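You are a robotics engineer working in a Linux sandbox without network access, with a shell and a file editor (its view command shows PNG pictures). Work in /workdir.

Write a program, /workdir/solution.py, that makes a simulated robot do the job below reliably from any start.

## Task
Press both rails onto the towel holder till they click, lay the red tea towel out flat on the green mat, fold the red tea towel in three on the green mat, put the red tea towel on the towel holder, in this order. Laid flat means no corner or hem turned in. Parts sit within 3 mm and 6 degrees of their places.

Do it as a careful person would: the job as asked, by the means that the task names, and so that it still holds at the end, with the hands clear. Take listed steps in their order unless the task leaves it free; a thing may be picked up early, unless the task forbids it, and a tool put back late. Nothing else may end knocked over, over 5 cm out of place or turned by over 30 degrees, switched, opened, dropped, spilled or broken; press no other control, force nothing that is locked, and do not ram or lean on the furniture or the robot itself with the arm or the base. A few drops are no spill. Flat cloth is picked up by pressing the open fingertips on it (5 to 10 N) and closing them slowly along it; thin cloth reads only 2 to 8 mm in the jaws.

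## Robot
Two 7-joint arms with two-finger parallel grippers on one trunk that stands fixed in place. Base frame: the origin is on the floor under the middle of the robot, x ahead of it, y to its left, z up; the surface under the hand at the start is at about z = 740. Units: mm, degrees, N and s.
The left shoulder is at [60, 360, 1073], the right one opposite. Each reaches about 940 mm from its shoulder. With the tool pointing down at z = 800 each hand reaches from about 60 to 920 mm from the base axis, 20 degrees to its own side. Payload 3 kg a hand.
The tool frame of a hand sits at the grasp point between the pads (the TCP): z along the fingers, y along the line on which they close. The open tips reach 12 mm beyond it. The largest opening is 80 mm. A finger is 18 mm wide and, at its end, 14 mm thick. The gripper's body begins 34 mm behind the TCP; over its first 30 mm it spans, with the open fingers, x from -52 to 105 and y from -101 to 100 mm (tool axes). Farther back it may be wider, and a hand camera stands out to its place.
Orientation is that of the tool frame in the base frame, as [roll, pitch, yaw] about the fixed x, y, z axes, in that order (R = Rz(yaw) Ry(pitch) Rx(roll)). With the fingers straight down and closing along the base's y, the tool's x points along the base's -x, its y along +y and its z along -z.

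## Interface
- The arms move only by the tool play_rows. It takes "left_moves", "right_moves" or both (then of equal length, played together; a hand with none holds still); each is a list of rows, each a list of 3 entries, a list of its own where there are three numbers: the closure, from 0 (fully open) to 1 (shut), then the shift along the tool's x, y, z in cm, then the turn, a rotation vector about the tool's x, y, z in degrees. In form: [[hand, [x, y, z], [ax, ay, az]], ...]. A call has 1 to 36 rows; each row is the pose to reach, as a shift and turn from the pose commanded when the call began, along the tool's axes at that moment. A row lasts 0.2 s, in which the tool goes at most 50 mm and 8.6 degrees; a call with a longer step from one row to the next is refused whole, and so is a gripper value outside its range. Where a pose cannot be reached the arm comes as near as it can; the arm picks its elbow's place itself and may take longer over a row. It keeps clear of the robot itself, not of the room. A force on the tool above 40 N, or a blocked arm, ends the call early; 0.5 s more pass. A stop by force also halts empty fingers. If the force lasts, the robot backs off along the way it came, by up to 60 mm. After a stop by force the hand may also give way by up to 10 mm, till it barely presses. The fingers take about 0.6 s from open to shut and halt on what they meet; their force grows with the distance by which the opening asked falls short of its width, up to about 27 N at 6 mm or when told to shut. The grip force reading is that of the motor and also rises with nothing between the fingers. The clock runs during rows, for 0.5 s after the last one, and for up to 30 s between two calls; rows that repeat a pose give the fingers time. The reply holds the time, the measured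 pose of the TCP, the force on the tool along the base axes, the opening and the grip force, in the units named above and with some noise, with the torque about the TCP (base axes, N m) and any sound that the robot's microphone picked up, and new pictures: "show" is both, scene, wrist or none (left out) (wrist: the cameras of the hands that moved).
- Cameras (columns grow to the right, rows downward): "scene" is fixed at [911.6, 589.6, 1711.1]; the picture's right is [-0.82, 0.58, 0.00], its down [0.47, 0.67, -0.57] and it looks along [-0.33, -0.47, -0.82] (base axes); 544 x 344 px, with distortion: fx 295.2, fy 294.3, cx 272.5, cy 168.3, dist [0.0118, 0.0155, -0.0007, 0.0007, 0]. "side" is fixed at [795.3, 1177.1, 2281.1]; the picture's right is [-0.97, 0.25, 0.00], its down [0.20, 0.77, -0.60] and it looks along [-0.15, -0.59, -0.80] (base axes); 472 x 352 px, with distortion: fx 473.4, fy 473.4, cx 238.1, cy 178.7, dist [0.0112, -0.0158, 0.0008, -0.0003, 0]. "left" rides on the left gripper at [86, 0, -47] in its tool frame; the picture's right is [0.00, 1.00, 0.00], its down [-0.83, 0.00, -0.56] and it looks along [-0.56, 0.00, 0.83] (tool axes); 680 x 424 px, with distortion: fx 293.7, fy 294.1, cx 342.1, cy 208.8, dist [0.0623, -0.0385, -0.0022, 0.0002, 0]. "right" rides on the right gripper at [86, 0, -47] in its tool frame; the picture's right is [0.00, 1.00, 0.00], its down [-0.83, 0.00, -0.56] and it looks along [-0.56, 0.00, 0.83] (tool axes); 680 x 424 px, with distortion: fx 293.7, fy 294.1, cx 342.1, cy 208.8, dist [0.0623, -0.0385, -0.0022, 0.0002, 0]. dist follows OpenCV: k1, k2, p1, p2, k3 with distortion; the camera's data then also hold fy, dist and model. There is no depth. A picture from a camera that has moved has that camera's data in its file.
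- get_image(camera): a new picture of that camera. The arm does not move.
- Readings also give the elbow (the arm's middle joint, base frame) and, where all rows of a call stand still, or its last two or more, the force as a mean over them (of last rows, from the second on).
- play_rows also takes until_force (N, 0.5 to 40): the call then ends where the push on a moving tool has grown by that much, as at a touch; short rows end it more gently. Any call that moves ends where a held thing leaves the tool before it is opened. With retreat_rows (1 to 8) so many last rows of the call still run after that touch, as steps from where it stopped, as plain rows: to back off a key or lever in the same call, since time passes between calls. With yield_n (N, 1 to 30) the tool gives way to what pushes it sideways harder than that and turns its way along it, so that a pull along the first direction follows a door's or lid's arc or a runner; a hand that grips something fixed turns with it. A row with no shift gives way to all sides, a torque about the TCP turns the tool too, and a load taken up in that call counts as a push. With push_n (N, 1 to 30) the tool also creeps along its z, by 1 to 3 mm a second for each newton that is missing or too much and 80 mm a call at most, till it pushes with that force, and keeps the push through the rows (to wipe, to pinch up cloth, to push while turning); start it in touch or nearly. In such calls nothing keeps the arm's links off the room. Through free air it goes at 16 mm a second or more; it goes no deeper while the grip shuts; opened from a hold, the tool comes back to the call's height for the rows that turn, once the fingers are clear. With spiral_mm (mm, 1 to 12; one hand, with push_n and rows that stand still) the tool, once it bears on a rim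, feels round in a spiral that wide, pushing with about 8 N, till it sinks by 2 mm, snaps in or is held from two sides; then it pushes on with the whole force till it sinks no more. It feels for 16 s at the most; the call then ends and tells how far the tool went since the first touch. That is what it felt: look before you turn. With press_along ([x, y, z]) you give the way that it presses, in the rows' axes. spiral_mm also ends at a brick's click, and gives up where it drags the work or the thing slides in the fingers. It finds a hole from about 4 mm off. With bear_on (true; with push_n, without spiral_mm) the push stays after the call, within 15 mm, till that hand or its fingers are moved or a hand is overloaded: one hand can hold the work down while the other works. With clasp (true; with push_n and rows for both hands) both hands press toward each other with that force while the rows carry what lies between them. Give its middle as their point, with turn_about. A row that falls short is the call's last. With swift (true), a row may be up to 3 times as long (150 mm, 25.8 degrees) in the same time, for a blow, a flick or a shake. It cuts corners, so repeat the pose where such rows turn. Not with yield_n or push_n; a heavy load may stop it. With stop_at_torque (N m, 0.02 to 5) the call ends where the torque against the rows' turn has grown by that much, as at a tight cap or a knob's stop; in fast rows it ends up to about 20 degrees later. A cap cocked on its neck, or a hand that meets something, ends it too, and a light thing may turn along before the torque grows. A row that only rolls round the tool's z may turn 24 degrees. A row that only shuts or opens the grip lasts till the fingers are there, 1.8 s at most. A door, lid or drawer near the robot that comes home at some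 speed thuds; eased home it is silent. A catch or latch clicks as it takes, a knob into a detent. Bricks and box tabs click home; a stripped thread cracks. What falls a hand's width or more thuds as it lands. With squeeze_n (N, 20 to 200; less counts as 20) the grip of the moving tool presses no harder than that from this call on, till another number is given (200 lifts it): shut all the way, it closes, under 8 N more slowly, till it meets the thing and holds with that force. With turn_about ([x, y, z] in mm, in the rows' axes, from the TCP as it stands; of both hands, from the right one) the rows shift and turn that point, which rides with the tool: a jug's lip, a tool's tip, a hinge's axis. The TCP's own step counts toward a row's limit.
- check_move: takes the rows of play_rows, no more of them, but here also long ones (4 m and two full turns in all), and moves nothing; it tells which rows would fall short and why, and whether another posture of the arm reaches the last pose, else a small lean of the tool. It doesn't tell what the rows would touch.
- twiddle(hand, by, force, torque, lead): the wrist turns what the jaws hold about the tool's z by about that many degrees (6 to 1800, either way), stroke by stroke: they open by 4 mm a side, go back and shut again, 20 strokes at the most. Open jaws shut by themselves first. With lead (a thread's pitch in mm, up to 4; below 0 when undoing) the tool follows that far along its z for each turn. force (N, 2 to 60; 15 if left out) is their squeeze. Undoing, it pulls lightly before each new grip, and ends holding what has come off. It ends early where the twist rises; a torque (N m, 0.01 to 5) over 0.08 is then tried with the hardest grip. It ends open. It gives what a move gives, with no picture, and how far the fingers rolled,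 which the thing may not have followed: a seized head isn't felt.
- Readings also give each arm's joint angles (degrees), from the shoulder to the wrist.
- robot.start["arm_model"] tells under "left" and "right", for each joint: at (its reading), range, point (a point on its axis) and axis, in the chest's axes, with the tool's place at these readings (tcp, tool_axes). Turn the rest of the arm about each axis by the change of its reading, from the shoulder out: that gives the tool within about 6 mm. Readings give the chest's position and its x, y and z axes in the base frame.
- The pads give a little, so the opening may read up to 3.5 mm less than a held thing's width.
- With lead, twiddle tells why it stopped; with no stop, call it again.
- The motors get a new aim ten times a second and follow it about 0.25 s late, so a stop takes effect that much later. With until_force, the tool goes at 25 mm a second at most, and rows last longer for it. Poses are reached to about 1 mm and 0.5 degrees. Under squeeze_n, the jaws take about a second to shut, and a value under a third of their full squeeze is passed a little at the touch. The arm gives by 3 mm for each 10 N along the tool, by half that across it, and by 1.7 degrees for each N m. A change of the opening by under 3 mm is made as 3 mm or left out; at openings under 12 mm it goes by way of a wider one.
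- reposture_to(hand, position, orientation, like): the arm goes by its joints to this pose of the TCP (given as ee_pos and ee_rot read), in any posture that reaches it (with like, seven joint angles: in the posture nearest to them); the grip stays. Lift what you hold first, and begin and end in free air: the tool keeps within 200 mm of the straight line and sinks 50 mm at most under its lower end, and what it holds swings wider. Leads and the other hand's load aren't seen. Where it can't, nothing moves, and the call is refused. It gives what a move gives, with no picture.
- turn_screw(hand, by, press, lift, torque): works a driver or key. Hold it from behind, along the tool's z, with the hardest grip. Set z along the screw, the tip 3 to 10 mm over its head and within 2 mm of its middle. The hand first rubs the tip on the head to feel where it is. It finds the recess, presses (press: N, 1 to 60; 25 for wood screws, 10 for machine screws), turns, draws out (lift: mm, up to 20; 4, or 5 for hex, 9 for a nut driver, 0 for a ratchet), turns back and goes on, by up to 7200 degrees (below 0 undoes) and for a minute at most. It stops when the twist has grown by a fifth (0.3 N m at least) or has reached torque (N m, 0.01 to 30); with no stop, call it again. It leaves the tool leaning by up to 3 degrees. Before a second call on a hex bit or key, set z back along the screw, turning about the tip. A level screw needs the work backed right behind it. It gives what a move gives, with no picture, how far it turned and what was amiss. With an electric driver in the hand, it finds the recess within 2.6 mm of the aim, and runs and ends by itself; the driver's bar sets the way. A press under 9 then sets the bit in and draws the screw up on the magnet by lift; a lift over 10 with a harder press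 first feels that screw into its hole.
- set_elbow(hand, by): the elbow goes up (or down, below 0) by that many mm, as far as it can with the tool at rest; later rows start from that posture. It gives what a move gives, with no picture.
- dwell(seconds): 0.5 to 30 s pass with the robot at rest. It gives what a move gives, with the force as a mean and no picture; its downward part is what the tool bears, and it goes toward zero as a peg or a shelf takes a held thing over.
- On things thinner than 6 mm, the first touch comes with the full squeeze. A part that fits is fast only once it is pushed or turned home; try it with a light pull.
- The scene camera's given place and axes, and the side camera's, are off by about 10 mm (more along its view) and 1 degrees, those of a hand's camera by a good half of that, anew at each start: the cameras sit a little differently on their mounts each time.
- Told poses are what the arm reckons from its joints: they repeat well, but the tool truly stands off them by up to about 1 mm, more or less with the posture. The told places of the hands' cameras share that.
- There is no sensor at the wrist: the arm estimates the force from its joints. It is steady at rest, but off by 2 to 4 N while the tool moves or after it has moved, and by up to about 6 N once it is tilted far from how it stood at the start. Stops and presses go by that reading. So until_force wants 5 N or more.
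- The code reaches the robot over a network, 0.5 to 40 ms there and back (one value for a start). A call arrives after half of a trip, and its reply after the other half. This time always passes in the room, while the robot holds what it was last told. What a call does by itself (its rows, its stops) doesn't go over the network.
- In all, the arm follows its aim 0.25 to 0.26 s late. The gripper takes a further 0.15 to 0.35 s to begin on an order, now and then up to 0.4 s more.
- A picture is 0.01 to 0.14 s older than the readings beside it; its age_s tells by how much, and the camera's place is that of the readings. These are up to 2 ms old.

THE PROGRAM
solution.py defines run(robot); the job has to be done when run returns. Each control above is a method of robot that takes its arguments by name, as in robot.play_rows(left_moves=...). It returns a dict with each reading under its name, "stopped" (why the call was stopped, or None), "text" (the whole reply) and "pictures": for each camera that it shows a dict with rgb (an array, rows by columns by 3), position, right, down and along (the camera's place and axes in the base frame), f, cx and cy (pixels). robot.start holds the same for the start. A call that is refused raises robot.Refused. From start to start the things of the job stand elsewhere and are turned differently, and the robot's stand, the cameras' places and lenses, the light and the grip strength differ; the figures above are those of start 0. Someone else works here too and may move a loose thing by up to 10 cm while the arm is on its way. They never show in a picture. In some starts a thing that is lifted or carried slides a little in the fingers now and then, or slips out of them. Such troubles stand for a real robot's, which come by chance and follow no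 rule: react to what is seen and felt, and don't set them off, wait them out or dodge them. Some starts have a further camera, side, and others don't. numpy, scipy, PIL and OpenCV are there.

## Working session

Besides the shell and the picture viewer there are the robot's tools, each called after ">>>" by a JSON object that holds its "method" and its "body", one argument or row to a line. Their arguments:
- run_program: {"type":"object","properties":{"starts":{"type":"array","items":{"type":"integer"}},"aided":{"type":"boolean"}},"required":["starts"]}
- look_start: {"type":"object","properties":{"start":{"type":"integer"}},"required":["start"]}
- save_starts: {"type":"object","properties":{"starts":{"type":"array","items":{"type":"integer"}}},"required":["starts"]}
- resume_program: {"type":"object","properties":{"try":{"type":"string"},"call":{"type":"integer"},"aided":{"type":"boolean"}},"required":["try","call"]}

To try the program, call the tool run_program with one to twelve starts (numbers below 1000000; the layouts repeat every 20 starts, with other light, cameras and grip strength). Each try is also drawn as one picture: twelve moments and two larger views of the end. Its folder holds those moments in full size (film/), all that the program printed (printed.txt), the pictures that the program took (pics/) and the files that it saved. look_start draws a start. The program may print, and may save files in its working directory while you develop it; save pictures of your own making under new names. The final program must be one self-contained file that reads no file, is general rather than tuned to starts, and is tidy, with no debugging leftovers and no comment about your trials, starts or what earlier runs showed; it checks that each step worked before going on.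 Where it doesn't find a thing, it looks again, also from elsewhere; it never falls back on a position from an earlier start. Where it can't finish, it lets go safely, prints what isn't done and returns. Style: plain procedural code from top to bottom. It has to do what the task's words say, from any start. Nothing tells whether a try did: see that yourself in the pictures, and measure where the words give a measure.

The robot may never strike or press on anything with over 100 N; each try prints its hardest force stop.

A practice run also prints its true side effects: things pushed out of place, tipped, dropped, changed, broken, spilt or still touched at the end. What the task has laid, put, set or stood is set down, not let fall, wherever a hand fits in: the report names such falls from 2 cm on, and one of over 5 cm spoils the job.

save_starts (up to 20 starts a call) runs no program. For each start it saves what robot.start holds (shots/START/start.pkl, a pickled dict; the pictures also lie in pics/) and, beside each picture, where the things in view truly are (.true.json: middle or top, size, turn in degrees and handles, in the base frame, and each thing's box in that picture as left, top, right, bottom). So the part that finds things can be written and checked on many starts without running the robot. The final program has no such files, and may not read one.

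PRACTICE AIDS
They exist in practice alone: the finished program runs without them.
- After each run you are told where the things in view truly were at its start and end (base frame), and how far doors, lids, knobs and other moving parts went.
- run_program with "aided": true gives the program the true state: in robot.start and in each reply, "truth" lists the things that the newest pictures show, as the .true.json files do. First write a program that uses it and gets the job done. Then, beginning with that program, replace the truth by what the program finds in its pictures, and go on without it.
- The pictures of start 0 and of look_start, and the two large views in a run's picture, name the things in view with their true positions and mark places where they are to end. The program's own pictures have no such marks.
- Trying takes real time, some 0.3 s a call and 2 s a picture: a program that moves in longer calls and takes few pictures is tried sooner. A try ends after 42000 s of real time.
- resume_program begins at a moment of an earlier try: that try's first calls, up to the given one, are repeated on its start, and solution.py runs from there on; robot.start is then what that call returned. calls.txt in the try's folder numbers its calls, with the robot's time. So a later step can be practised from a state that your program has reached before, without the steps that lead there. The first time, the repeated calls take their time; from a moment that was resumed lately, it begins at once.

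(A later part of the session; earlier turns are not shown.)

View /tmp/b.png

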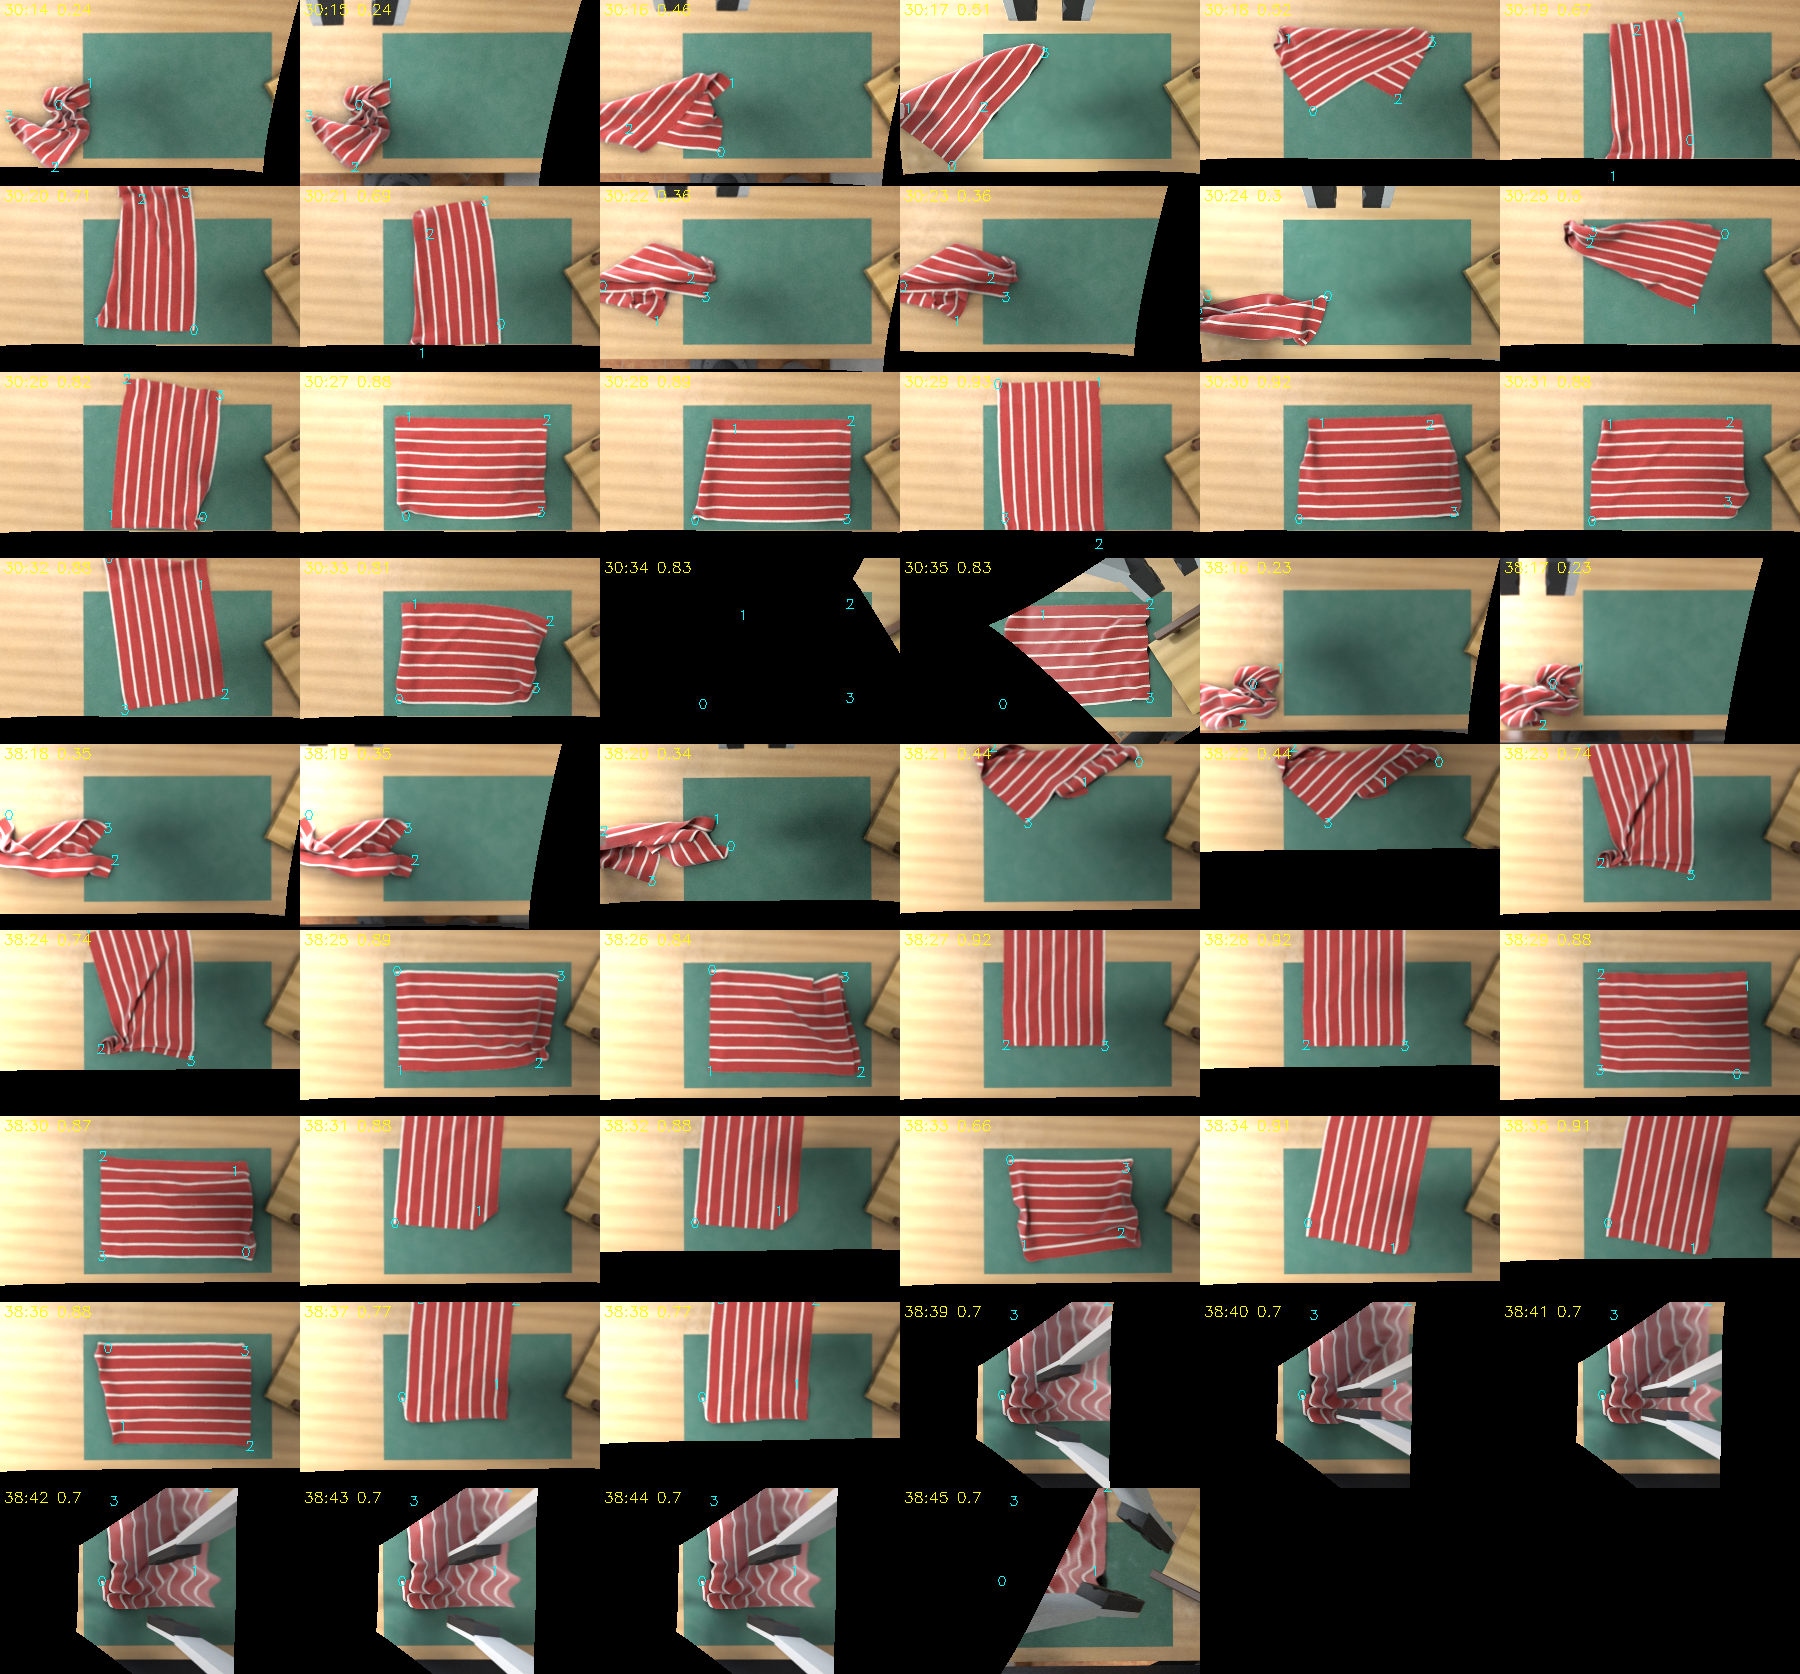

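View /tmp/a.png

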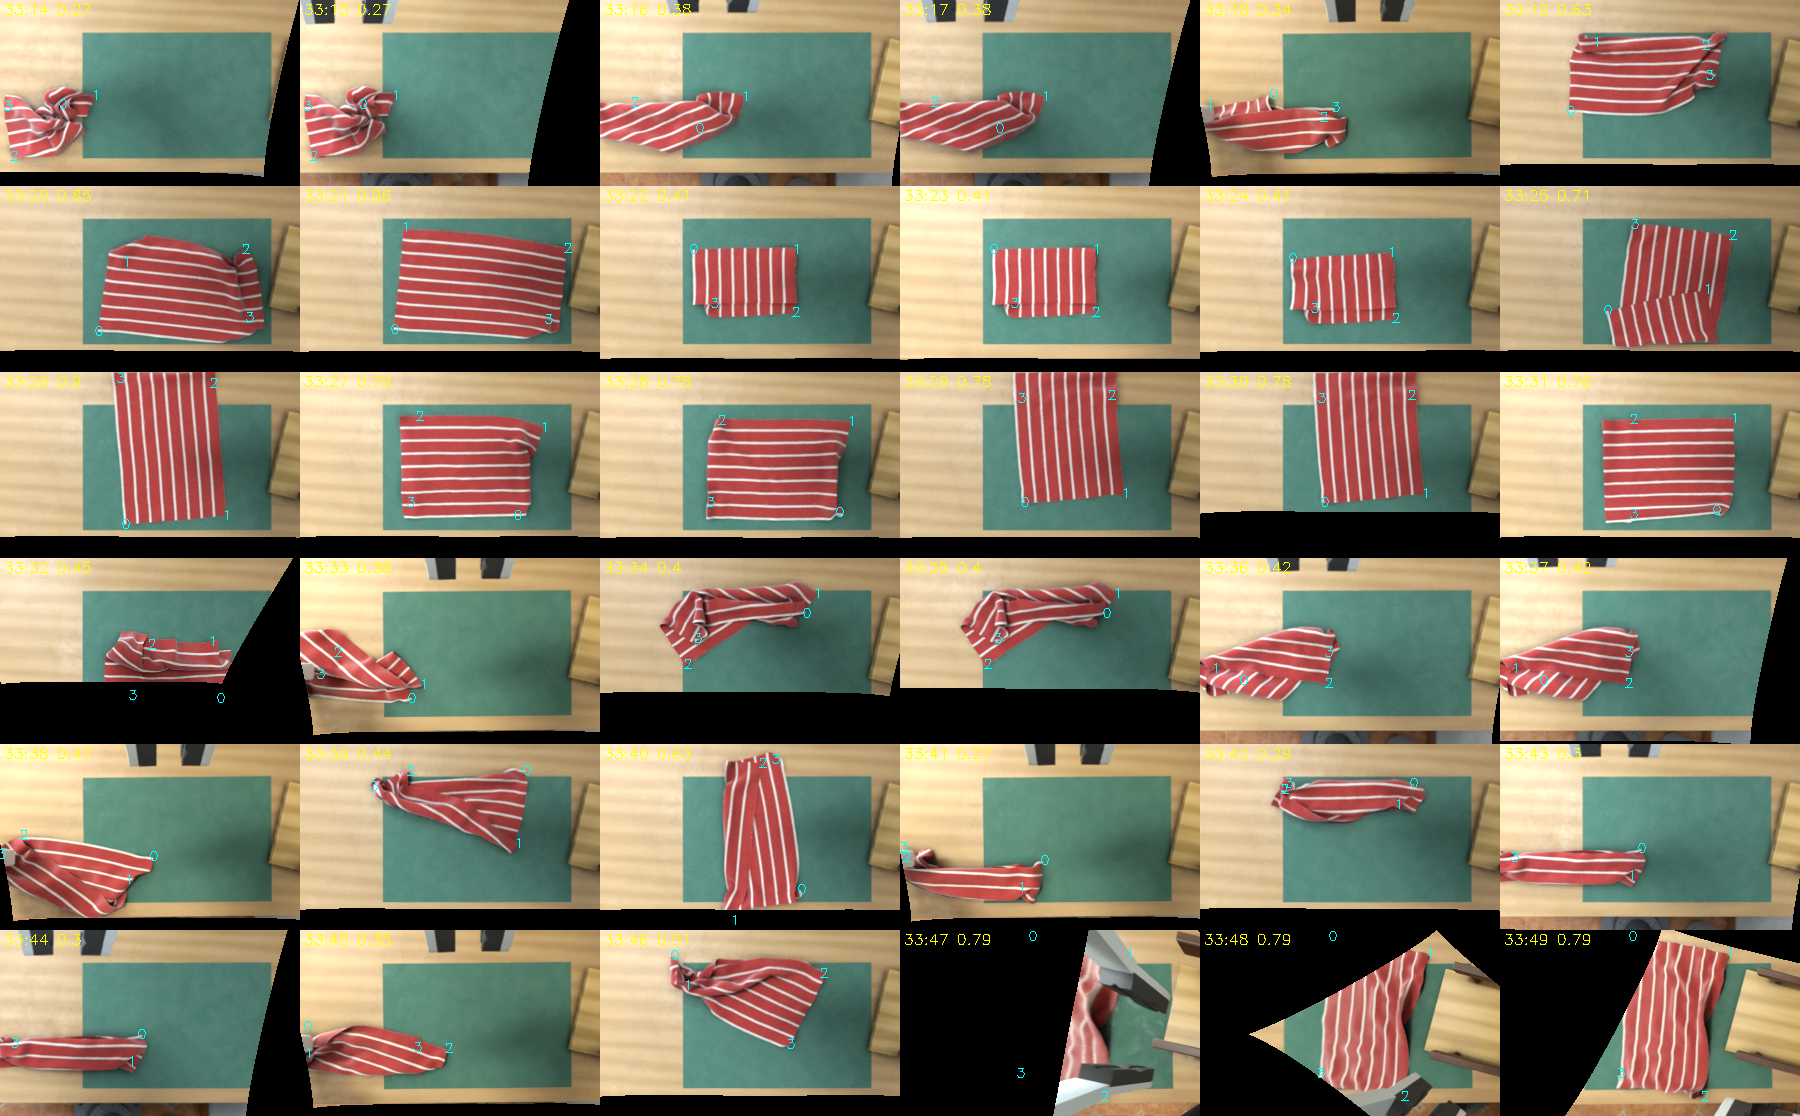

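```bash
cd /workdir; for r in 014_start14 015_start14 016_start14; do echo "=== $r"; sed -n '/^def trial/,/^# ====/p' runs/$r/solution.py | head -70; grep -E "photo|peek" runs/$r/log.txt | cut -c1-170; done; which gcc g++ cc clang; python3 -c "import mujoco" ; python3 -c "import numba"; python3 -c "import torch"
```

```text
=== 014_start14
def trial(robot):
    towel = spot_towel(photo(robot, 'left'))
    c, L, W, a = outline_box(towel); a = nearest_turn(a, 90); u, v = way(a), way(a - 90)
    _log('box', c, L, W, a)
    yaws = {'left': a - 180, 'right': a}
    for hand, other, s in (('left', 'right', 1), ('right', 'left', -1)):
        hp, hax = touch_pose(other, c - s * 50 * u, yaws[other], 754)
        first = touch_pose(hand, c + s * 100 * u + 55 * v, yaws[hand], 800)
        go(robot, **{other: (hp + [0, 0, 46], hax, 0), hand: first + (0,)})
        travel(robot, **{other: [(hp + [0, 0, 8], hax), (hp, hax)]})
        play(robot, {other: [pose(other) + (0,)] * 4}, push_n=16, bear_on=True)
        for t in (1, -1):
            p0, ax = touch_pose(hand, c + s * 100 * u + t * 55 * v, yaws[hand], 753.5)
            p1 = p0 + at(s * 160 * u + t * 90 * v, 0)
            travel(robot, **{hand: [(p0 + [0, 0, 30], ax), (p0 + [0, 0, 6], ax), (p0, ax)]})
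            travel(robot, step=16, push_n=5, **{hand: [(p0, ax), (p1, ax)]})
            travel(robot, **{hand: [(pose(hand)[0] + [0, 0, 35], ax)]})
            peek(robot, f'{hand} {t}')
        travel(robot, **{other: [(hp + [0, 0, 46], hax)]})
    towel = look_at_towel(robot, state['mat']['xy'])
    _log(outline_box(towel), towel['area'] / LONG / SHORT)
TRACE = 'survey look_at_holder take_bar set_down press_home mount_rail press_over_feet stand_up slide_holder look_at_towel hem_grips pinch smooth_out grip_tip hang_and_trail hang_and_lay shake_out lay_by_hem fold_towel lies_flat lies_folded carry_stack'.split()


# ======== development hooks (not part of the final program)
 154.0  769 photo v01 left call 82 0.73 [[671, 168, 750], [499, 124, 742], [519, -211, 751], [695, -201, 742]]
 164.9  851 peek p01 left 1 call 89 w 0.0 0.0 0.66 [[702, 178, 746], [520, 128, 743], [527, -209, 751], [702, -177, 742]]
 170.9  913 peek p02 left -1 call 93 w 0.0 0.0 0.51 [[658, 165, 755], [513, 47, 762], [493, -122, 742], [653, -187, 743]]
 181.6  985 peek p03 right 1 call 101 w 0.0 0.0 0.56 [[680, 133, 754], [516, 60, 754], [545, -206, 748], [717, -191, 743]]
 187.7 1032 peek p04 right -1 call 105 w 0.0 0.0 0.64 [[680, 134, 754], [516, 59, 753], [477, -225, 771], [707, -216, 743]]
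 192.2 1046   photo v02 left call 108 0.64 [[680, 134, 754], [516, 60, 753], [477, -225, 771], [707, -216, 743]]
=== 015_start14
def trial(robot):
    global smooth_out, travel
    so = smooth_out
    def smooth_out(robot, *a, **k):
        peek(robot, 'before release'); so(robot, *a, **k)
    tv = travel
    def travel(robot, *a, **k):
        r = tv(robot, *a, **k)
        if k.get('until_force') == 5: peek(robot, 'stretched %s %.0f' % (r, between_hands()[1]))
        return r
    last, n = None, 0
    towel = spot_towel(photo(robot, 'left'))
    for k in range(3):
        hem = choose_hem(towel, last, 0)
        last = lay_by_hem(robot, hem); put_down(robot)
        towel = look_at_towel(robot, state['mat']['xy'] + [20, 40])
        if lies_flat(towel): break
TRACE = 'survey look_at_holder take_bar set_down press_home mount_rail press_over_feet stand_up slide_holder look_at_towel choose_hem pinch smooth_out grip_tip hang_and_trail hang_and_lay shake_out lay_by_hem fold_towel lies_flat lies_folded carry_stack'.split()


# ======== development hooks (not part of the final program)
 154.0 1217 photo v01 left call 82 0.73 [[671, 168, 750], [499, 124, 742], [519, -211, 751], [695, -201, 742]]
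 170.6 1449     peek p01 stretched False 133 call 89 w 2.8 3.2 0.17 [[423, 29, 1049], [377, 53, 825], [373, -304, 853], [424, -250, 1032]]
 174.2 1503   peek p02 before release call 91 w 2.5 3.2 0.82 [[760, 28, 742], [510, 119, 741], [521, -322, 741], [758, -252, 741]]
    peek(robot, 'before release'); so(robot, *a, **k)
=== 016_start14
def trial(robot):
    global travel
    tv = travel
    def travel(robot, *a, **k):
        r = tv(robot, *a, **k)
        if k.get('until_force') == 5: _log('stretched %s %.0f' % (r, between_hands()[1]))
        return r
    last, n = None, 0
    towel = spot_towel(photo(robot, 'left'))
    for k in range(3):
        hem = choose_hem(towel, last, 0)
        last = lay_by_hem(robot, hem); put_down(robot)
        towel = look_at_towel(robot, state['mat']['xy'] + [20, 40])
        if lies_flat(towel): break
TRACE = 'survey look_at_holder take_bar set_down press_home mount_rail press_over_feet stand_up slide_holder look_at_towel choose_hem pinch smooth_out grip_tip hang_and_trail hang_and_lay shake_out lay_by_hem fold_towel lies_flat lies_folded carry_stack'.split()


# ======== development hooks (not part of the final program)
 154.0    0 photo v01 left call 82 0.73 [[671, 168, 750], [499, 124, 742], [519, -211, 751], [695, -201, 742]]
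 187.7  344   photo v02 left call 93 0.92 [[759, 96, 749], [511, 141, 741], [514, -298, 741], [780, -277, 743]]
 220.4  651   photo v03 left call 104 0.97 [[746, 112, 742], [475, 105, 741], [487, -303, 741], [749, -326, 743]]
 253.8  843   photo v04 left call 115 0.98 [[763, 105, 741], [493, 92, 741], [510, -350, 741], [783, -335, 744]]which: no gcc in (/usr/local/sbin:/usr/local/bin:/usr/sbin:/usr/bin:/sbin:/bin)
which: no g++ in (/usr/local/sbin:/usr/local/bin:/usr/sbin:/usr/bin:/sbin:/bin)
which: no cc in (/usr/local/sbin:/usr/local/bin:/usr/sbin:/usr/bin:/sbin:/bin)
which: no clang in (/usr/local/sbin:/usr/local/bin:/usr/sbin:/usr/bin:/sbin:/bin)
Traceback (most recent call last):
  File "<string>", line 1, in <module>
    import numba
ModuleNotFoundError: No module named 'numba'
Traceback (most recent call last):
  File "<string>", line 1, in <module>
    import torch
ModuleNotFoundError: No module named 'torch'
```

```bash
cd /workdir; cat dev/src_013/60*; ls dev/src_013
```

```text
# ---------------------------------------------------------------- handling the towel

def holds_cloth(hand):
    return gap(hand) > 1.0 and state['opening'][hand] == 0


def surface(xy):
    return BOARD_TOP if np.all(np.abs(on_board(xy)) < np.array(BOARD[:2]) / 2) else TABLE


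def pinch(robot, spots, slides=None, opening=60):
    """Presses the open fingertips on the cloth at (xy, yaw), slides them if asked, and shuts them along it."""
    above, routes = {}, {}
    for hand, (xy, yaw) in spots.items():
        touch = at(xy, surface(xy) + 15)
        axes = pitched(hand, touch, yaw)
        touch[:2] -= 12 * axes[:2, 2]
        above[hand] = touch + [0, 0, 95], axes, opening
        routes[hand] = [(touch + [0, 0, 24], axes), (touch + [0, 0, 8], axes), (touch, axes)]
    go(robot, **above)
    travel(robot, **routes)
    rows = {}
    for hand in spots:
        position, axes = pose(hand)
        slide = at(slides[hand], 0) if slides else np.zeros(3)
        rows[hand] = [(position + s * slide, axes, width) for s, width in
                      ((0, opening), (0, opening), (0.5, opening), (1, opening), (1, 0), (1, 0))]
    play(robot, rows, push_n=8)
    travel(robot, rest=1, **{hand: [(pose(hand)[0] + [0, 0, 12], pose(hand)[1])] for hand in spots})
    return all(holds_cloth(hand) for hand in spots)


def smooth_out(robot, slides, opening=62):
    """Opens the pinches with the fingertips pressed on the cloth, so that they draw the pleats out again."""
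    rows = {}
    for hand, slide in slides.items():
        position, axes = pose(hand)
        rows[hand] = [(position + s * at(slide, 0), axes, s * opening) for s in (0, 0, 0.25, 0.5, 0.75, 1, 1, 1)]
    play(robot, rows, push_n=5)
    travel(robot, **{hand: [(pose(hand)[0] + [0, 0, 15], pose(hand)[1]), (pose(hand)[0] + [0, 0, 80], pose(hand)[1])]
                     for hand in slides})


def put_down(robot):
    """Lowers to the table whatever cloth is still held, clear of the holder, and opens both hands."""
    for hand in HANDS:
        position, axes = pose(hand)
        if holds_cloth(hand) and position[2] > TABLE + 45:
            xy = np.array([position[0], max(position[1], state['mat']['xy'][1] - 130)])
            low = at(xy, TABLE + 35)
            travel(robot, **{hand: [(at(xy, position[2]), axes),
                                    (low, pitched(hand, low, heading(-axes[:2, 0])))]})
        if state['opening'][hand] == 0:
            let_go(robot, [hand], 60)


def grip_tip(robot, hand, towel, toward):
    """Pinches the part of the towel that stands out farthest that way."""
    for attempt in range(3):
        tip = towel['points'][np.argmax(towel['points'] @ toward)]
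        inward = unit(towel['points'][np.linalg.norm(towel['points'] - tip, axis=1) < 60].mean(0) - tip)
        spot = pinch_spot(towel, hand, tip + (10 + 25 * attempt) * inward, easy_yaw(hand, tip) / 2, 75, 0.08)
        if spot and pinch(robot, {hand: spot}, opening=60 + 6 * attempt):
            return True
        if spot:
            let_go(robot, [hand], 60)
        go(robot, **{hand: viewpoint(hand, tip + 60 * inward, 0, 400)})
        towel = spot_towel(photo(robot, hand))
        if not towel:
            break
    return False


def hang_and_trail(robot, hand):
    """Lets the towel hang from one hand, then lays it in a band along the mat; returns where the band begins."""
    middle = state['mat']['xy']
    side = 1 if hand == 'left' else -1
    begin = np.array([min(middle[0] - 40, 540), middle[1] / 2 - 50 if hand == 'left' else 170])
    position, axes = pose(hand)
    high, low = at(begin, 1275), at(begin + [0, side * (510 if hand == 'left' else 290)], 785)
    lifted = at(position, 1050) + 0.3 * at(begin - position[:2], 0)
    if not travel(robot, rest=3, **{hand: [(position + [0, 0, 60], axes), (lifted, leaning(hand, lifted, 0)),
                                           (high, leaning(hand, high, 0))]}) or not holds_cloth(hand):
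        return None
    travel(robot, **{hand: [(low, down(0))]})
    return begin if holds_cloth(hand) else None


def side_by_side(middle, z, half, yaw, turns, level=False):
    """Poses of both hands either side of a place, each turned by its own angle from `yaw`."""
    poses = []
    for hand, side in zip(HANDS, (1, -1)):
        position = at(middle + side * half * way(yaw + 90), z)
        poses.append((position, (pitched if level else leaning)(hand, position, yaw + turns[hand])))
    return poses


def hang_and_lay(robot, half, turns, y, onward, hem_x, top=1062):
    """Lifts what both hands hold till it hangs free, and lays it by drawing it along x; False if it slipped."""
    left, right = pose('left')[0], pose('right')[0]
    middle, yaw = (left + right)[:2] / 2, heading(left - right) - 90
    now = np.linalg.norm((left - right)[:2]) / 2
    begin = np.array([hem_x - onward * 318, y])
    route = [side_by_side(middle + s * (begin - middle), z, now + t * (half - now), yaw * (1 - r), turns)
             for s, z, t, r in ((0.1, 840, 0, 0.1), (0.45, 960, 0, 0.5), (0.85, top + 15, 0.3, 1), (1, top, 1, 1))]
    travel(robot, step=40, rest=3, **dict(zip(HANDS, zip(*route))))
    if not all(holds_cloth(hand) for hand in HANDS):
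        return False
    route = [side_by_side(np.array([hem_x - onward * back, y]), z, half, 0, turns, level=True)
             for back, z in ((40, 777), (0, 758))]
    travel(robot, step=35, **dict(zip(HANDS, zip(*route))))
    return all(holds_cloth(hand) for hand in HANDS)


def shake_out(robot, towel, attempt):
    """Hangs the towel by one tip after another, then lays it stretched between the last two."""
    middle = state['mat']['xy']
    hand = 'left' if towel['xy'][1] > middle[1] - 120 else 'right'
    outward = towel['rim'] - towel['xy']
    bias = way(90 + 130 * attempt) if hand == 'left' else way(90)
    if not grip_tip(robot, hand, towel, unit(outward[np.argmax(np.linalg.norm(outward, axis=1) + 0.3 * outward @ bias)])):
        return
    begin = hang_and_trail(robot, hand)
    put_down(robot)
    if begin is None or hand == 'right':
        return
    towel = look_at_towel(robot, begin + [0, 230])
    if not towel or not grip_tip(robot, 'left', towel, np.array([0, -1.0])):
        return
    begin = hang_and_trail(robot, 'left')
    if begin is None:
        return
    go(robot, right=viewpoint('right', begin + [0, 90], 0, 400))
    towel = spot_towel(photo(robot, 'right'))
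    if not towel or not grip_tip(robot, 'right', towel, np.array([0, -1.0])):
        return
    left, right = pose('left'), pose('right')
    half = min(np.linalg.norm(left[0] - right[0]) / 2, 225)
    yaw = heading(left[0] - right[0]) - 90
    turns = {'left': 0, 'right': heading(-right[1][:2, 0]) - yaw}
    hang_and_lay(robot, half, turns, middle[1] + 80, -1, middle[0] - 130)


def lay_by_hem(robot, hem):
    """Takes a long hem near both ends, and lays the towel on the mat from it; returns where that hem lies."""
    grips, middle = hem['grips'], state['mat']['xy']
    span = grips['left'][0] - grips['right'][0]
    slides = {hand: 28 * way(yaw + 90) * -side for (hand, (_, yaw)), side in zip(grips.items(), (1, -1))}
    if not pinch(robot, grips, slides):
        return None
    half = np.linalg.norm(span) / 2 - 28
    if hem['clean']:
        margins = [(grips[hand][0] - end['xy']) @ end['long'] for hand, end in zip(HANDS, hem['ends'])]
        half = max(half, (LONG - sum(margins)) / 2 - 34)
    place = middle + [hem['onward'] * (SHORT / 2 - 10), 12 if hem['clean'] else 50]
    if not hang_and_lay(robot, half, {hand: 0 for hand in HANDS}, place[1], hem['onward'], place[0]):
        return None
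    smooth_out(robot, {'left': (0, 30), 'right': (0, -30)})
    return place


def spread_towel(robot):
    """Works the towel till it lies flat on the mat; returns how it lies then."""
    xy, last_held, shakes, hems = state['mat']['xy'] + [-30, 300], None, 0, 0
    for _ in range(12):
        towel = look_at_towel(robot, xy)
        if not towel or lies_flat(towel):
            return towel
        hem = hem_grips(towel, last_held) if hems < 4 else None
        if hem:
            last_held, hems = lay_by_hem(robot, hem), hems + 1
        else:
            shake_out(robot, towel, shakes)
            last_held, shakes, hems = None, shakes + 1, 0
        put_down(robot)
        xy = state['mat']['xy'] + [0, 40]
    return None


def fold_plan(towel):
    """For each hand the pinch at a third of a long hem and the hem's far end, chosen for the easiest reach."""
    corners = [corner['xy'] for corner in true_corners(towel)]
    corners.sort(key=lambda xy: xy[0])
    hems = [sorted(corners[:2], key=lambda xy: xy[1]), sorted(corners[2:], key=lambda xy: xy[1])]
    across = unit(sum(hems[1]) - sum(hems[0]))
    plans = []
    for order in (1, -1):
        for hands in (HANDS, HANDS[::-1]):
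            ways = {hand: [xy + inward * 11 * across for xy in hem[::order]]
                    for hand, hem, inward in zip(hands, hems, (1, -1))}
            ways = {hand: ((2 * first + last) / 3, last) for hand, (first, last) in ways.items()}
            spare = min(spare_reach(hand, at(xy, z), down(0, -12))
                        for hand, places in ways.items() for xy in places for z in (TABLE + 14, TABLE + 90))
            clear = all(clear_of_holder(places[1] + 25 * unit(places[1] - places[0]), 0)[0] for places in ways.values())
            plans.append((min(spare, 25) + 100 * clear + 3 * order, ways))
    return max(plans, key=lambda item: item[0])[1]


def fold_towel(robot, towel):
    """Lifts the towel along the line at a third of its length, and swings that line over onto the far hem."""
    ways = fold_plan(towel)
    onward = unit(sum(last - first for first, last in ways.values()))
    yaw = nearest_turn(heading(onward) + 90, 0)
    if not pinch(robot, {hand: (first, yaw) for hand, (first, _) in ways.items()}, {hand: 28 * onward for hand in ways}):
        return False
    routes = {}
    for hand, (first, last) in ways.items():
        hinge, radius = (first + last) / 2, np.linalg.norm(last - first) / 2 - 28
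        places = [at(hinge - onward * radius * way(angle)[0] * stretch, TABLE + 14 + radius * way(angle)[1] * stretch)
                  for angle, stretch in ((25, 1), (45, 1), (68, 1), (90, 1), (112, 0.97), (135, 0.95), (157, 0.95))]
        places.append(at(hinge + onward * (radius - 5), TABLE + 23))
        routes[hand] = [(place, pitched(hand, place, yaw)) for place in places]
    travel(robot, step=26, **routes)
    if not all(holds_cloth(hand) for hand in HANDS):
        return False
    here = {hand: pose(hand) for hand in HANDS}
    play(robot, {hand: [(position + at(onward * shift, rise), axes, 30) for shift, rise in
                        ((0, 0), (15, 1), (30, 2), (45, 3), (55, 20), (55, 60))]
                 for hand, (position, axes) in here.items()})
    return True


10_head.py
20_motion.py
30_vision.py
40_rails.py
50_cloth_vision.py
60_cloth.py
90_run.py
```

```bash
cd /workdir; python3 -c "import mujoco; print(mujoco.__version__)"; for r in 006_start7 008_start7 009_start7 010_start7 011_start7; do echo "=== $r"; ls runs/$r | tr '\n' ' '; echo; sed -n '/^def \(trial\|run\)(robot)/,/^# ====/p' runs/$r/solution.py | head -60 | cut -c1-200; cat runs/$r/printed.txt | head -30 | cut -c1-200; done
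```

```text
3.10.0
=== 006_start7
calls.txt e0.pkl film film.png g.pkl h.pkl p0.pkl pics printed.txt solution.py 
def run(robot):
    note(robot.start); G['right'] = 1
    m = np.array([570, 45.])
    for k, (w, inset, n) in enumerate([(50, 40, 6), (65, 45, 8), (80, 50, 10)]):
        T = towel(robot, 'e%d' % k, 'left'); C = np.array(T['own_corners'])[:, :2]
        d = unit(unit(C[2] - C[3]) + unit(C[0] - C[3]))
        t = S['r']['time_s']
        ok = pinch(robot, 'left', C[3] + d * inset, nearest_yaw(ang(d), 0), width=w, n=n)
        print(w, inset, S['r']['time_s'] - t, S['r']['text'][:300])
        snap(robot, 'left', 'p%d' % k)
        if ok: break
        release(robot, 'left')
    def both(x, z, w, a=90): return ([x, yc + w, z], down(-a)), ([x, yc - w, z], down(a))
    p, R = pose('left'); q, Q = pose('right'); yc = m[1] + 120; w = 190
    L, Rr = zip(((p + [0, 0, 80], R), (q + [0, 0, 80], Q)), both(m[0] + 60, 1080, w - 30, 45), both(m[0] + 160, 1060, w, 45))
    r = path(robot, left=L, right=Rr, step=40, hold=2); print(r['left_contact_force'], r['right_contact_force'], r['left_width'], r['right_width'])
    towel(robot, 'g')
    L, Rr = zip(both(m[0] - 85, 790, w, 45), both(m[0] - 115, 758, w, 45))
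    r = path(robot, left=L, right=Rr, step=35)
    release(robot, 'left'); release(robot, 'right')
    move(robot, left=(*over([m[0], yc], 0, 380), 0), right=([m[0]-50, -350, 1000], down(0)), step=48)
    towel(robot, 'h', 'left')
e0 towel [[452.0, -32.0, 756.0], [613.0, 91.0, 743.0], [388.0, 429.0, 741.0], [625.0, 297.0, 741.0]] 0.58 764.0
pinched left 2.4 18.3 [588.3, 285.1, 754.0] yaw 17
50 40 11.5 time_s: 86.3
left_ee_pos: [588.3, 285.1, 754.0]
left_ee_rot: [179.7, 0.2, -163.6]
left_contact_force: [-0.8, 1.0, 7.5]
left_mean force: [-0.67, 0.74, 7.92]
left_wrist_torque: [-0.12, -0.02, 0.01]
left_width: 2.4
left_grip_force: 18.3
left_joint angles: [5.0, 32.5, 2.5, 128.0, -5.1, 19.5, 28.3]
left_
[-0.8, -0.6, -0.5] [0.5, 2.3, -1.6] 2.2 2.2
g towel [[733.0, -51.0, 1029.0], [723.0, -54.0, 823.0], [777.0, 355.0, 804.0], [747.0, 333.0, 1062.0]] 0.15 1062.0
h towel [[482.0, -53.0, 748.0], [644.0, -63.0, 743.0], [688.0, 378.0, 741.0], [485.0, 356.0, 771.0]] 0.78 774.0
=== 008_start7
calls.txt film film.png p0.pkl p1.pkl p2.pkl p3.pkl p4.pkl pics printed.txt q0.pkl q1.pkl q2.pkl q3.pkl q4.pkl r0.pkl r1.pkl r2.pkl r3.pkl r4.pkl solution.py 
def run(robot):
    import os
    note(robot.start)
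    v = int(os.path.basename(os.getcwd())[:3]) % 3
    T = towel(robot, None, 'left'); C = np.array(T['own_corners'])[:, :2]
    hem = C[2][0]; ys = C[2][1]
    move(robot, left=([hem, ys - 60, 830], down(0), .4), step=48)
    tests = [[('along', 45, 10, 5, None), ('along', 55, 10, 6, None), ('along', 38, 10, 5, None), ('along', 45, 10, 5, 8), ('along', 45, 10, 1, None)],
             [('across', 45, 30, 5, 0), ('across', 55, 40, 6, 0), ('across', 45, 30, 5, 3), ('across', 35, 22, 5, 3), ('across', 55, 40, 6, 3)],
             [('across', 45, 55, 5, 0), ('across', 60, 30, 6, 2), ('across', 45, 20, 5, 2), ('across', 45, 40, 5, -1), ('across', 70, 55, 8, 1)]][v]
    for k, t in enumerate(tests):
        y = ys - 45 - 55 * k
        if t[0] == 'along':
            R = down(0); s = qpinch(robot, 'left', [hem - t[2], y], R, t[1], t[3], push=t[4])
        else:
            R = Rot.from_euler('y', t[4], degrees=True).as_matrix() @ down(-90); s = qpinch(robot, 'left', [hem - t[2] + t[1] / 2, y], R, t[1], t[3])
        snap(robot, 'left', 'p%d' % k)
        p, R = pose('left')
        r = move(robot, left=(p + [0, 0, 40], R), step=20); snap(robot, 'left', 'q%d' % k)
        print(t, s, 'lifted', r['left_width'], r['stopped'])
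        move(robot, left=(p + [0, 0, 3], R), step=20)
        release(robot, 'left', 45, 60); snap(robot, 'left', 'r%d' % k)
None towel [[482.0, -53.0, 748.0], [644.0, -63.0, 743.0], [688.0, 378.0, 741.0], [485.0, 356.0, 771.0]] 0.78 774.0
('across', 45, 55, 5, 0) F 2.0 z 753.9 -> F 4.2 z 754.0 w 2.4 (3.5 s) lifted 2.4 None
('across', 60, 30, 6, 2) F 3.8 z 754.0 -> F 3.7 z 753.7 w 2.9 (3.8 s) lifted 2.9 None
('across', 45, 20, 5, 2) F 2.7 z 753.5 -> F 4.4 z 753.4 w 2.9 (3.3 s) lifted 2.9 None
('across', 45, 40, 5, -1) F 7.0 z 754.8 -> F 6.1 z 754.4 w 2.6 (2.9 s) lifted 2.6 None
('across', 70, 55, 8, 1) F 7.1 z 754.3 -> F 4.6 z 754.3 w 7.7 (6.2 s) lifted 3.1 None
=== 009_start7
calls.txt film film.png p0.pkl p1.pkl p2.pkl p3.pkl p4.pkl pics printed.txt q0.pkl q1.pkl q2.pkl q3.pkl q4.pkl r0.pkl r1.pkl r2.pkl r3.pkl r4.pkl solution.py 
def run(robot):
    import os
    note(robot.start)
    v = int(os.path.basename(os.getcwd())[:3]) % 3
    T = towel(robot, None, 'left'); C = np.array(T['own_corners'])[:, :2]
    hem = C[2][0]; ys = C[2][1]
    move(robot, left=([hem, ys - 60, 830], down(0), .4), step=48)
    tests = [[('along', 45, 10, 5, None), ('along', 55, 10, 6, None), ('along', 38, 10, 5, None), ('along', 45, 10, 5, 8), ('along', 45, 10, 1, None)],
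             [('across', 45, 30, 5, 0), ('across', 55, 40, 6, 0), ('across', 45, 30, 5, 3), ('across', 35, 22, 5, 3), ('across', 55, 40, 6, 3)],
             [('across', 45, 55, 5, 0), ('across', 60, 30, 6, 2), ('across', 45, 20, 5, 2), ('across', 45, 40, 5, -1), ('across', 70, 55, 8, 1)]][v]
    for k, t in enumerate(tests):
        y = ys - 45 - 55 * k
        if t[0] == 'along':
            R = down(0); s = qpinch(robot, 'left', [hem - t[2], y], R, t[1], t[3], push=t[4])
        else:
            R = Rot.from_euler('y', t[4], degrees=True).as_matrix() @ down(-90); s = qpinch(robot, 'left', [hem - t[2] + t[1] / 2, y], R, t[1], t[3])
        snap(robot, 'left', 'p%d' % k)
        p, R = pose('left')
        r = move(robot, left=(p + [0, 0, 40], R), step=20); snap(robot, 'left', 'q%d' % k)
        print(t, s, 'lifted', r['left_width'], r['stopped'])
        move(robot, left=(p + [0, 0, 3], R), step=20)
        release(robot, 'left', 45, 60); snap(robot, 'left', 'r%d' % k)
None towel [[482.0, -53.0, 748.0], [644.0, -63.0, 743.0], [688.0, 378.0, 741.0], [485.0, 356.0, 771.0]] 0.78 774.0
('along', 45, 10, 5, None) F 5.8 z 754.3 -> F 4.3 z 754.3 w 0.0 (8.4 s) lifted 0.0 None
('along', 55, 10, 6, None) F 4.6 z 754.0 -> F 4.7 z 754.0 w 2.4 (3.5 s) lifted 2.4 None
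('along', 38, 10, 5, None) F 6.2 z 754.2 -> F 5.8 z 754.2 w 2.4 (7.9 s) lifted 2.4 None
('along', 45, 10, 5, 8) F 5.6 z 754.2 -> F 9.1 z 754.2 w 2.4 (2.7 s) lifted 2.4 None
('along', 45, 10, 1, None) F 3.7 z 754.3 -> F 3.9 z 754.2 w 2.4 (2.7 s) lifted 2.4 None
=== 010_start7
calls.txt film film.png p0.pkl p1.pkl p2.pkl p3.pkl p4.pkl pics printed.txt q0.pkl q1.pkl q2.pkl q3.pkl q4.pkl r0.pkl r1.pkl r2.pkl r3.pkl r4.pkl solution.py 
def run(robot):
    import os
    note(robot.start)
    v = int(os.path.basename(os.getcwd())[:3]) % 3
    T = towel(robot, None, 'left'); C = np.array(T['own_corners'])[:, :2]
    hem = C[2][0]; ys = C[2][1]
    move(robot, left=([hem, ys - 60, 830], down(0), .4), step=48)
    tests = [[('along', 45, 10, 5, None), ('along', 55, 10, 6, None), ('along', 38, 10, 5, None), ('along', 45, 10, 5, 8), ('along', 45, 10, 1, None)],
             [('across', 45, 30, 5, 0), ('across', 55, 40, 6, 0), ('across', 45, 30, 5, 3), ('across', 35, 22, 5, 3), ('across', 55, 40, 6, 3)],
             [('across', 45, 55, 5, 0), ('across', 60, 30, 6, 2), ('across', 45, 20, 5, 2), ('across', 45, 40, 5, -1), ('across', 70, 55, 8, 1)]][v]
    for k, t in enumerate(tests):
        y = ys - 45 - 55 * k
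        if t[0] == 'along':
            R = down(0); s = qpinch(robot, 'left', [hem - t[2], y], R, t[1], t[3], push=t[4])
        else:
            R = Rot.from_euler('y', t[4], degrees=True).as_matrix() @ down(-90); s = qpinch(robot, 'left', [hem - t[2] + t[1] / 2, y], R, t[1], t[3])
        snap(robot, 'left', 'p%d' % k)
        p, R = pose('left')
        r = move(robot, left=(p + [0, 0, 40], R), step=20); snap(robot, 'left', 'q%d' % k)
        print(t, s, 'lifted', r['left_width'], r['stopped'])
        move(robot, left=(p + [0, 0, 3], R), step=20)
        release(robot, 'left', 45, 60); snap(robot, 'left', 'r%d' % k)
None towel [[482.0, -53.0, 748.0], [644.0, -63.0, 743.0], [688.0, 378.0, 741.0], [485.0, 356.0, 771.0]] 0.78 774.0
('across', 45, 30, 5, 0) F 2.0 z 754.0 -> F 4.2 z 754.3 w 0.0 (7.9 s) lifted 0.0 None
('across', 55, 40, 6, 0) F 4.4 z 753.7 -> F 4.9 z 753.8 w 2.4 (3.8 s) lifted 2.4 None
('across', 45, 30, 5, 3) F 4.1 z 754.0 -> F 6.8 z 755.3 w 10.1 (4.1 s) lifted 7.2 None
('across', 35, 22, 5, 3) F 3.2 z 753.9 -> F 5.6 z 754.7 w 7.0 (7.7 s) lifted 0.0 stopped in row 2 (left hand): the held thing left the tool; the commanded pose is now the measured one
('across', 55, 40, 6, 3) F 5.8 z 754.4 -> F 6.2 z 754.0 w 1.9 (8.0 s) lifted 1.9 None
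=== 011_start7
a.pkl b.pkl c.pkl calls.txt d.pkl e.pkl f.pkl film film.png g.pkl pics printed.txt solution.py 
def run(robot):
    note(robot.start); m = np.array([570, 45.])
    T = towel(robot, None, 'left'); C = np.array(T['own_corners'])[:, :2]
    R = down(0)
    pinch2(robot, dict(left=(C[2] + [-10, -42], R, [0, -28]), right=([660, -10], R, [0, 28])))
    p, q = pose('left')[0], pose('right')[0]; w = (p[1] - q[1]) / 2; yc = m[1] + 25
    def both(x, z, w=w, R=R): return ([x, yc + w, z], R), ([x, yc - w, z], R)
    L, Rr = zip(((p + [-30, 0, 60], R), (q + [-30, 0, 60], R)), both(m[0] - 120, 1070), both(m[0] - 185, 1060))
    stat(path(robot, left=L, right=Rr, step=40, hold=3)); towel(robot, 'a')
    L, Rr = zip(both(m[0] + 100, 775), both(m[0] + 140, 757))
    stat(path(robot, left=L, right=Rr, step=35)); towel(robot, 'b', 'left')
    ways = {}
    for h, s in (('left', 1), ('right', -1)):
        p, _ = pose(h); ways[h] = [(p, R, 1)] * 2 + [(p + [0, s * 7.5 * k, 0], R, 1 - k * .19) for k in (1, 2, 3, 4, 4, 4)]; G[h] = .24
    stat(play(robot, ways, push_n=5))
    p, q = pose('left')[0], pose('right')[0]
    path(robot, left=[(p + [0, 0, 60], R), (*over([m[0] + 40, yc], 0, 380), 0)], right=[(q + [0, 0, 60], R), ([m[0] - 50, -300, 950], R)], step=48)
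    T = towel(robot, 'c', 'left'); C = np.array(T['own_corners'])[:, :2]
    c = C.mean(0); y = c[1] - 75
    move(robot, left=([c[0] + 130, y + 50, 900], down(0, -10)), step=48)
    pinch2(robot, dict(left=([c[0] + 138, y], down(0, -10), [0, 0]), right=([c[0] - 138, y], down(0, -10), [0, 0])))
    snap(robot, 'left', 'd')
    p, q = pose('left')[0], pose('right')[0]
    def both(dy, z, roll=0): return (P3(p[:2] + [0, dy], z), down(0, -10, roll)), (P3(q[:2] + [0, dy], z), down(0, -10, roll))
    L, Rr = zip(both(0, 800), both(40, 878))
    stat(path(robot, left=L, right=Rr, step=30)); T = towel(robot, 'e'); C = np.array(T['own_corners'])[:, :2]
    end = C[:, 1].max() - y
    L, Rr = zip(both(end - 110, 850, 8), both(end - 45, 790, 15), both(end - 22, 764, 15))
    stat(path(robot, left=L, right=Rr, step=25)); towel(robot, 'f')
    ways = {}
    for h in ('left', 'right'):
        p, R = pose(h); ways[h] = [(p, R, .6)] * 2 + [(p + [0, 20, 3], R, .6), (p + [0, 45, 5], R, .6), (p + [0, 60, 30], R, .6), (p + [0, 60, 70], R, .6)]; G[h] = .6
    stat(play(robot, ways))
    path(robot, left=[([m[0], 450, 1000], down(0)), ([m[0], 450, 1000], down(0))], right=[([m[0] - 150, -50, 900], down(0)), (*over([m[0] + 40, 100], 0, 380), 0)], step=48)
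    towel(robot, 'g', 'right')
None towel [[482.0, -53.0, 748.0], [644.0, -63.0, 743.0], [688.0, 378.0, 741.0], [485.0, 356.0, 771.0]] 0.78 774.0
pinch t112 l [680 308 754] F[0 1 8] w3.8 r [662  17 754] F[0 1 7] w2.9  []
 t115 l [ 386  215 1057] F[1 0 0] w3.1 r [ 385  -75 1056] F[ 0  1 -1] w2.6  []
a towel [[339.0, -143.0, 820.0], [367.0, -70.0, 1010.0], [396.0, 219.0, 1026.0], [363.0, 262.0, 826.0]] 0.21 1061.0
 t119 l [710 216 758] F[ 0 -1  0] w3.1 r [709 -74 757] F[0 0 0] w2.6  []
b towel [[457.0, -139.0, 761.0], [666.0, -74.0, 742.0], [721.0, 233.0, 741.0], [452.0, 275.0, 741.0]] 0.85 765.0
 t121 l [710 245 754] F[ 0 -4  5] w60.5 r [ 709 -104  753] F[-1  2  5] w61.0  []
c towel [[457.0, -141.0, 759.0], [675.0, -93.0, 742.0], [720.0, 274.0, 741.0], [448.0, 276.0, 741.0]] 0.92 763.0
pinch t134 l [714   1 756] F[1 0 7] w2.6 r [438   5 754] F[-3  1 10] w0.0  []
 t137 l [713  42 874] F[ 0 -2 -1] w2.6 r [439  43 874] F[ 0  1 -1] w0.0  []
e towel [[552.0, -133.0, 741.0], [700.0, 37.0, 745.0], [703.0, 277.0, 741.0], [430.0, 232.0, 741.0]] 0.74 876.0
 t140 l [715 252 764] F[0 1 1] w2.9 r [438 257 765] F[ 0  0 -1] w0.0  []
f towel [[651.0, -28.0, 741.0], [726.0, 154.0, 746.0], [694.0, 313.0, 741.0], [432.0, 224.0, 741.0]] 0.57 776.0
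 t142 l [715 312 834] F[ 0  1 -1] w31.7 r [438 317 836] F[0 0 1] w31.9  []
g towel [[650.0, -30.0, 741.0], [730.0, 160.0, 749.0], [692.0, 312.0, 741.0], [433.0, 225.0, 741.0]] 0.57 770.0
```

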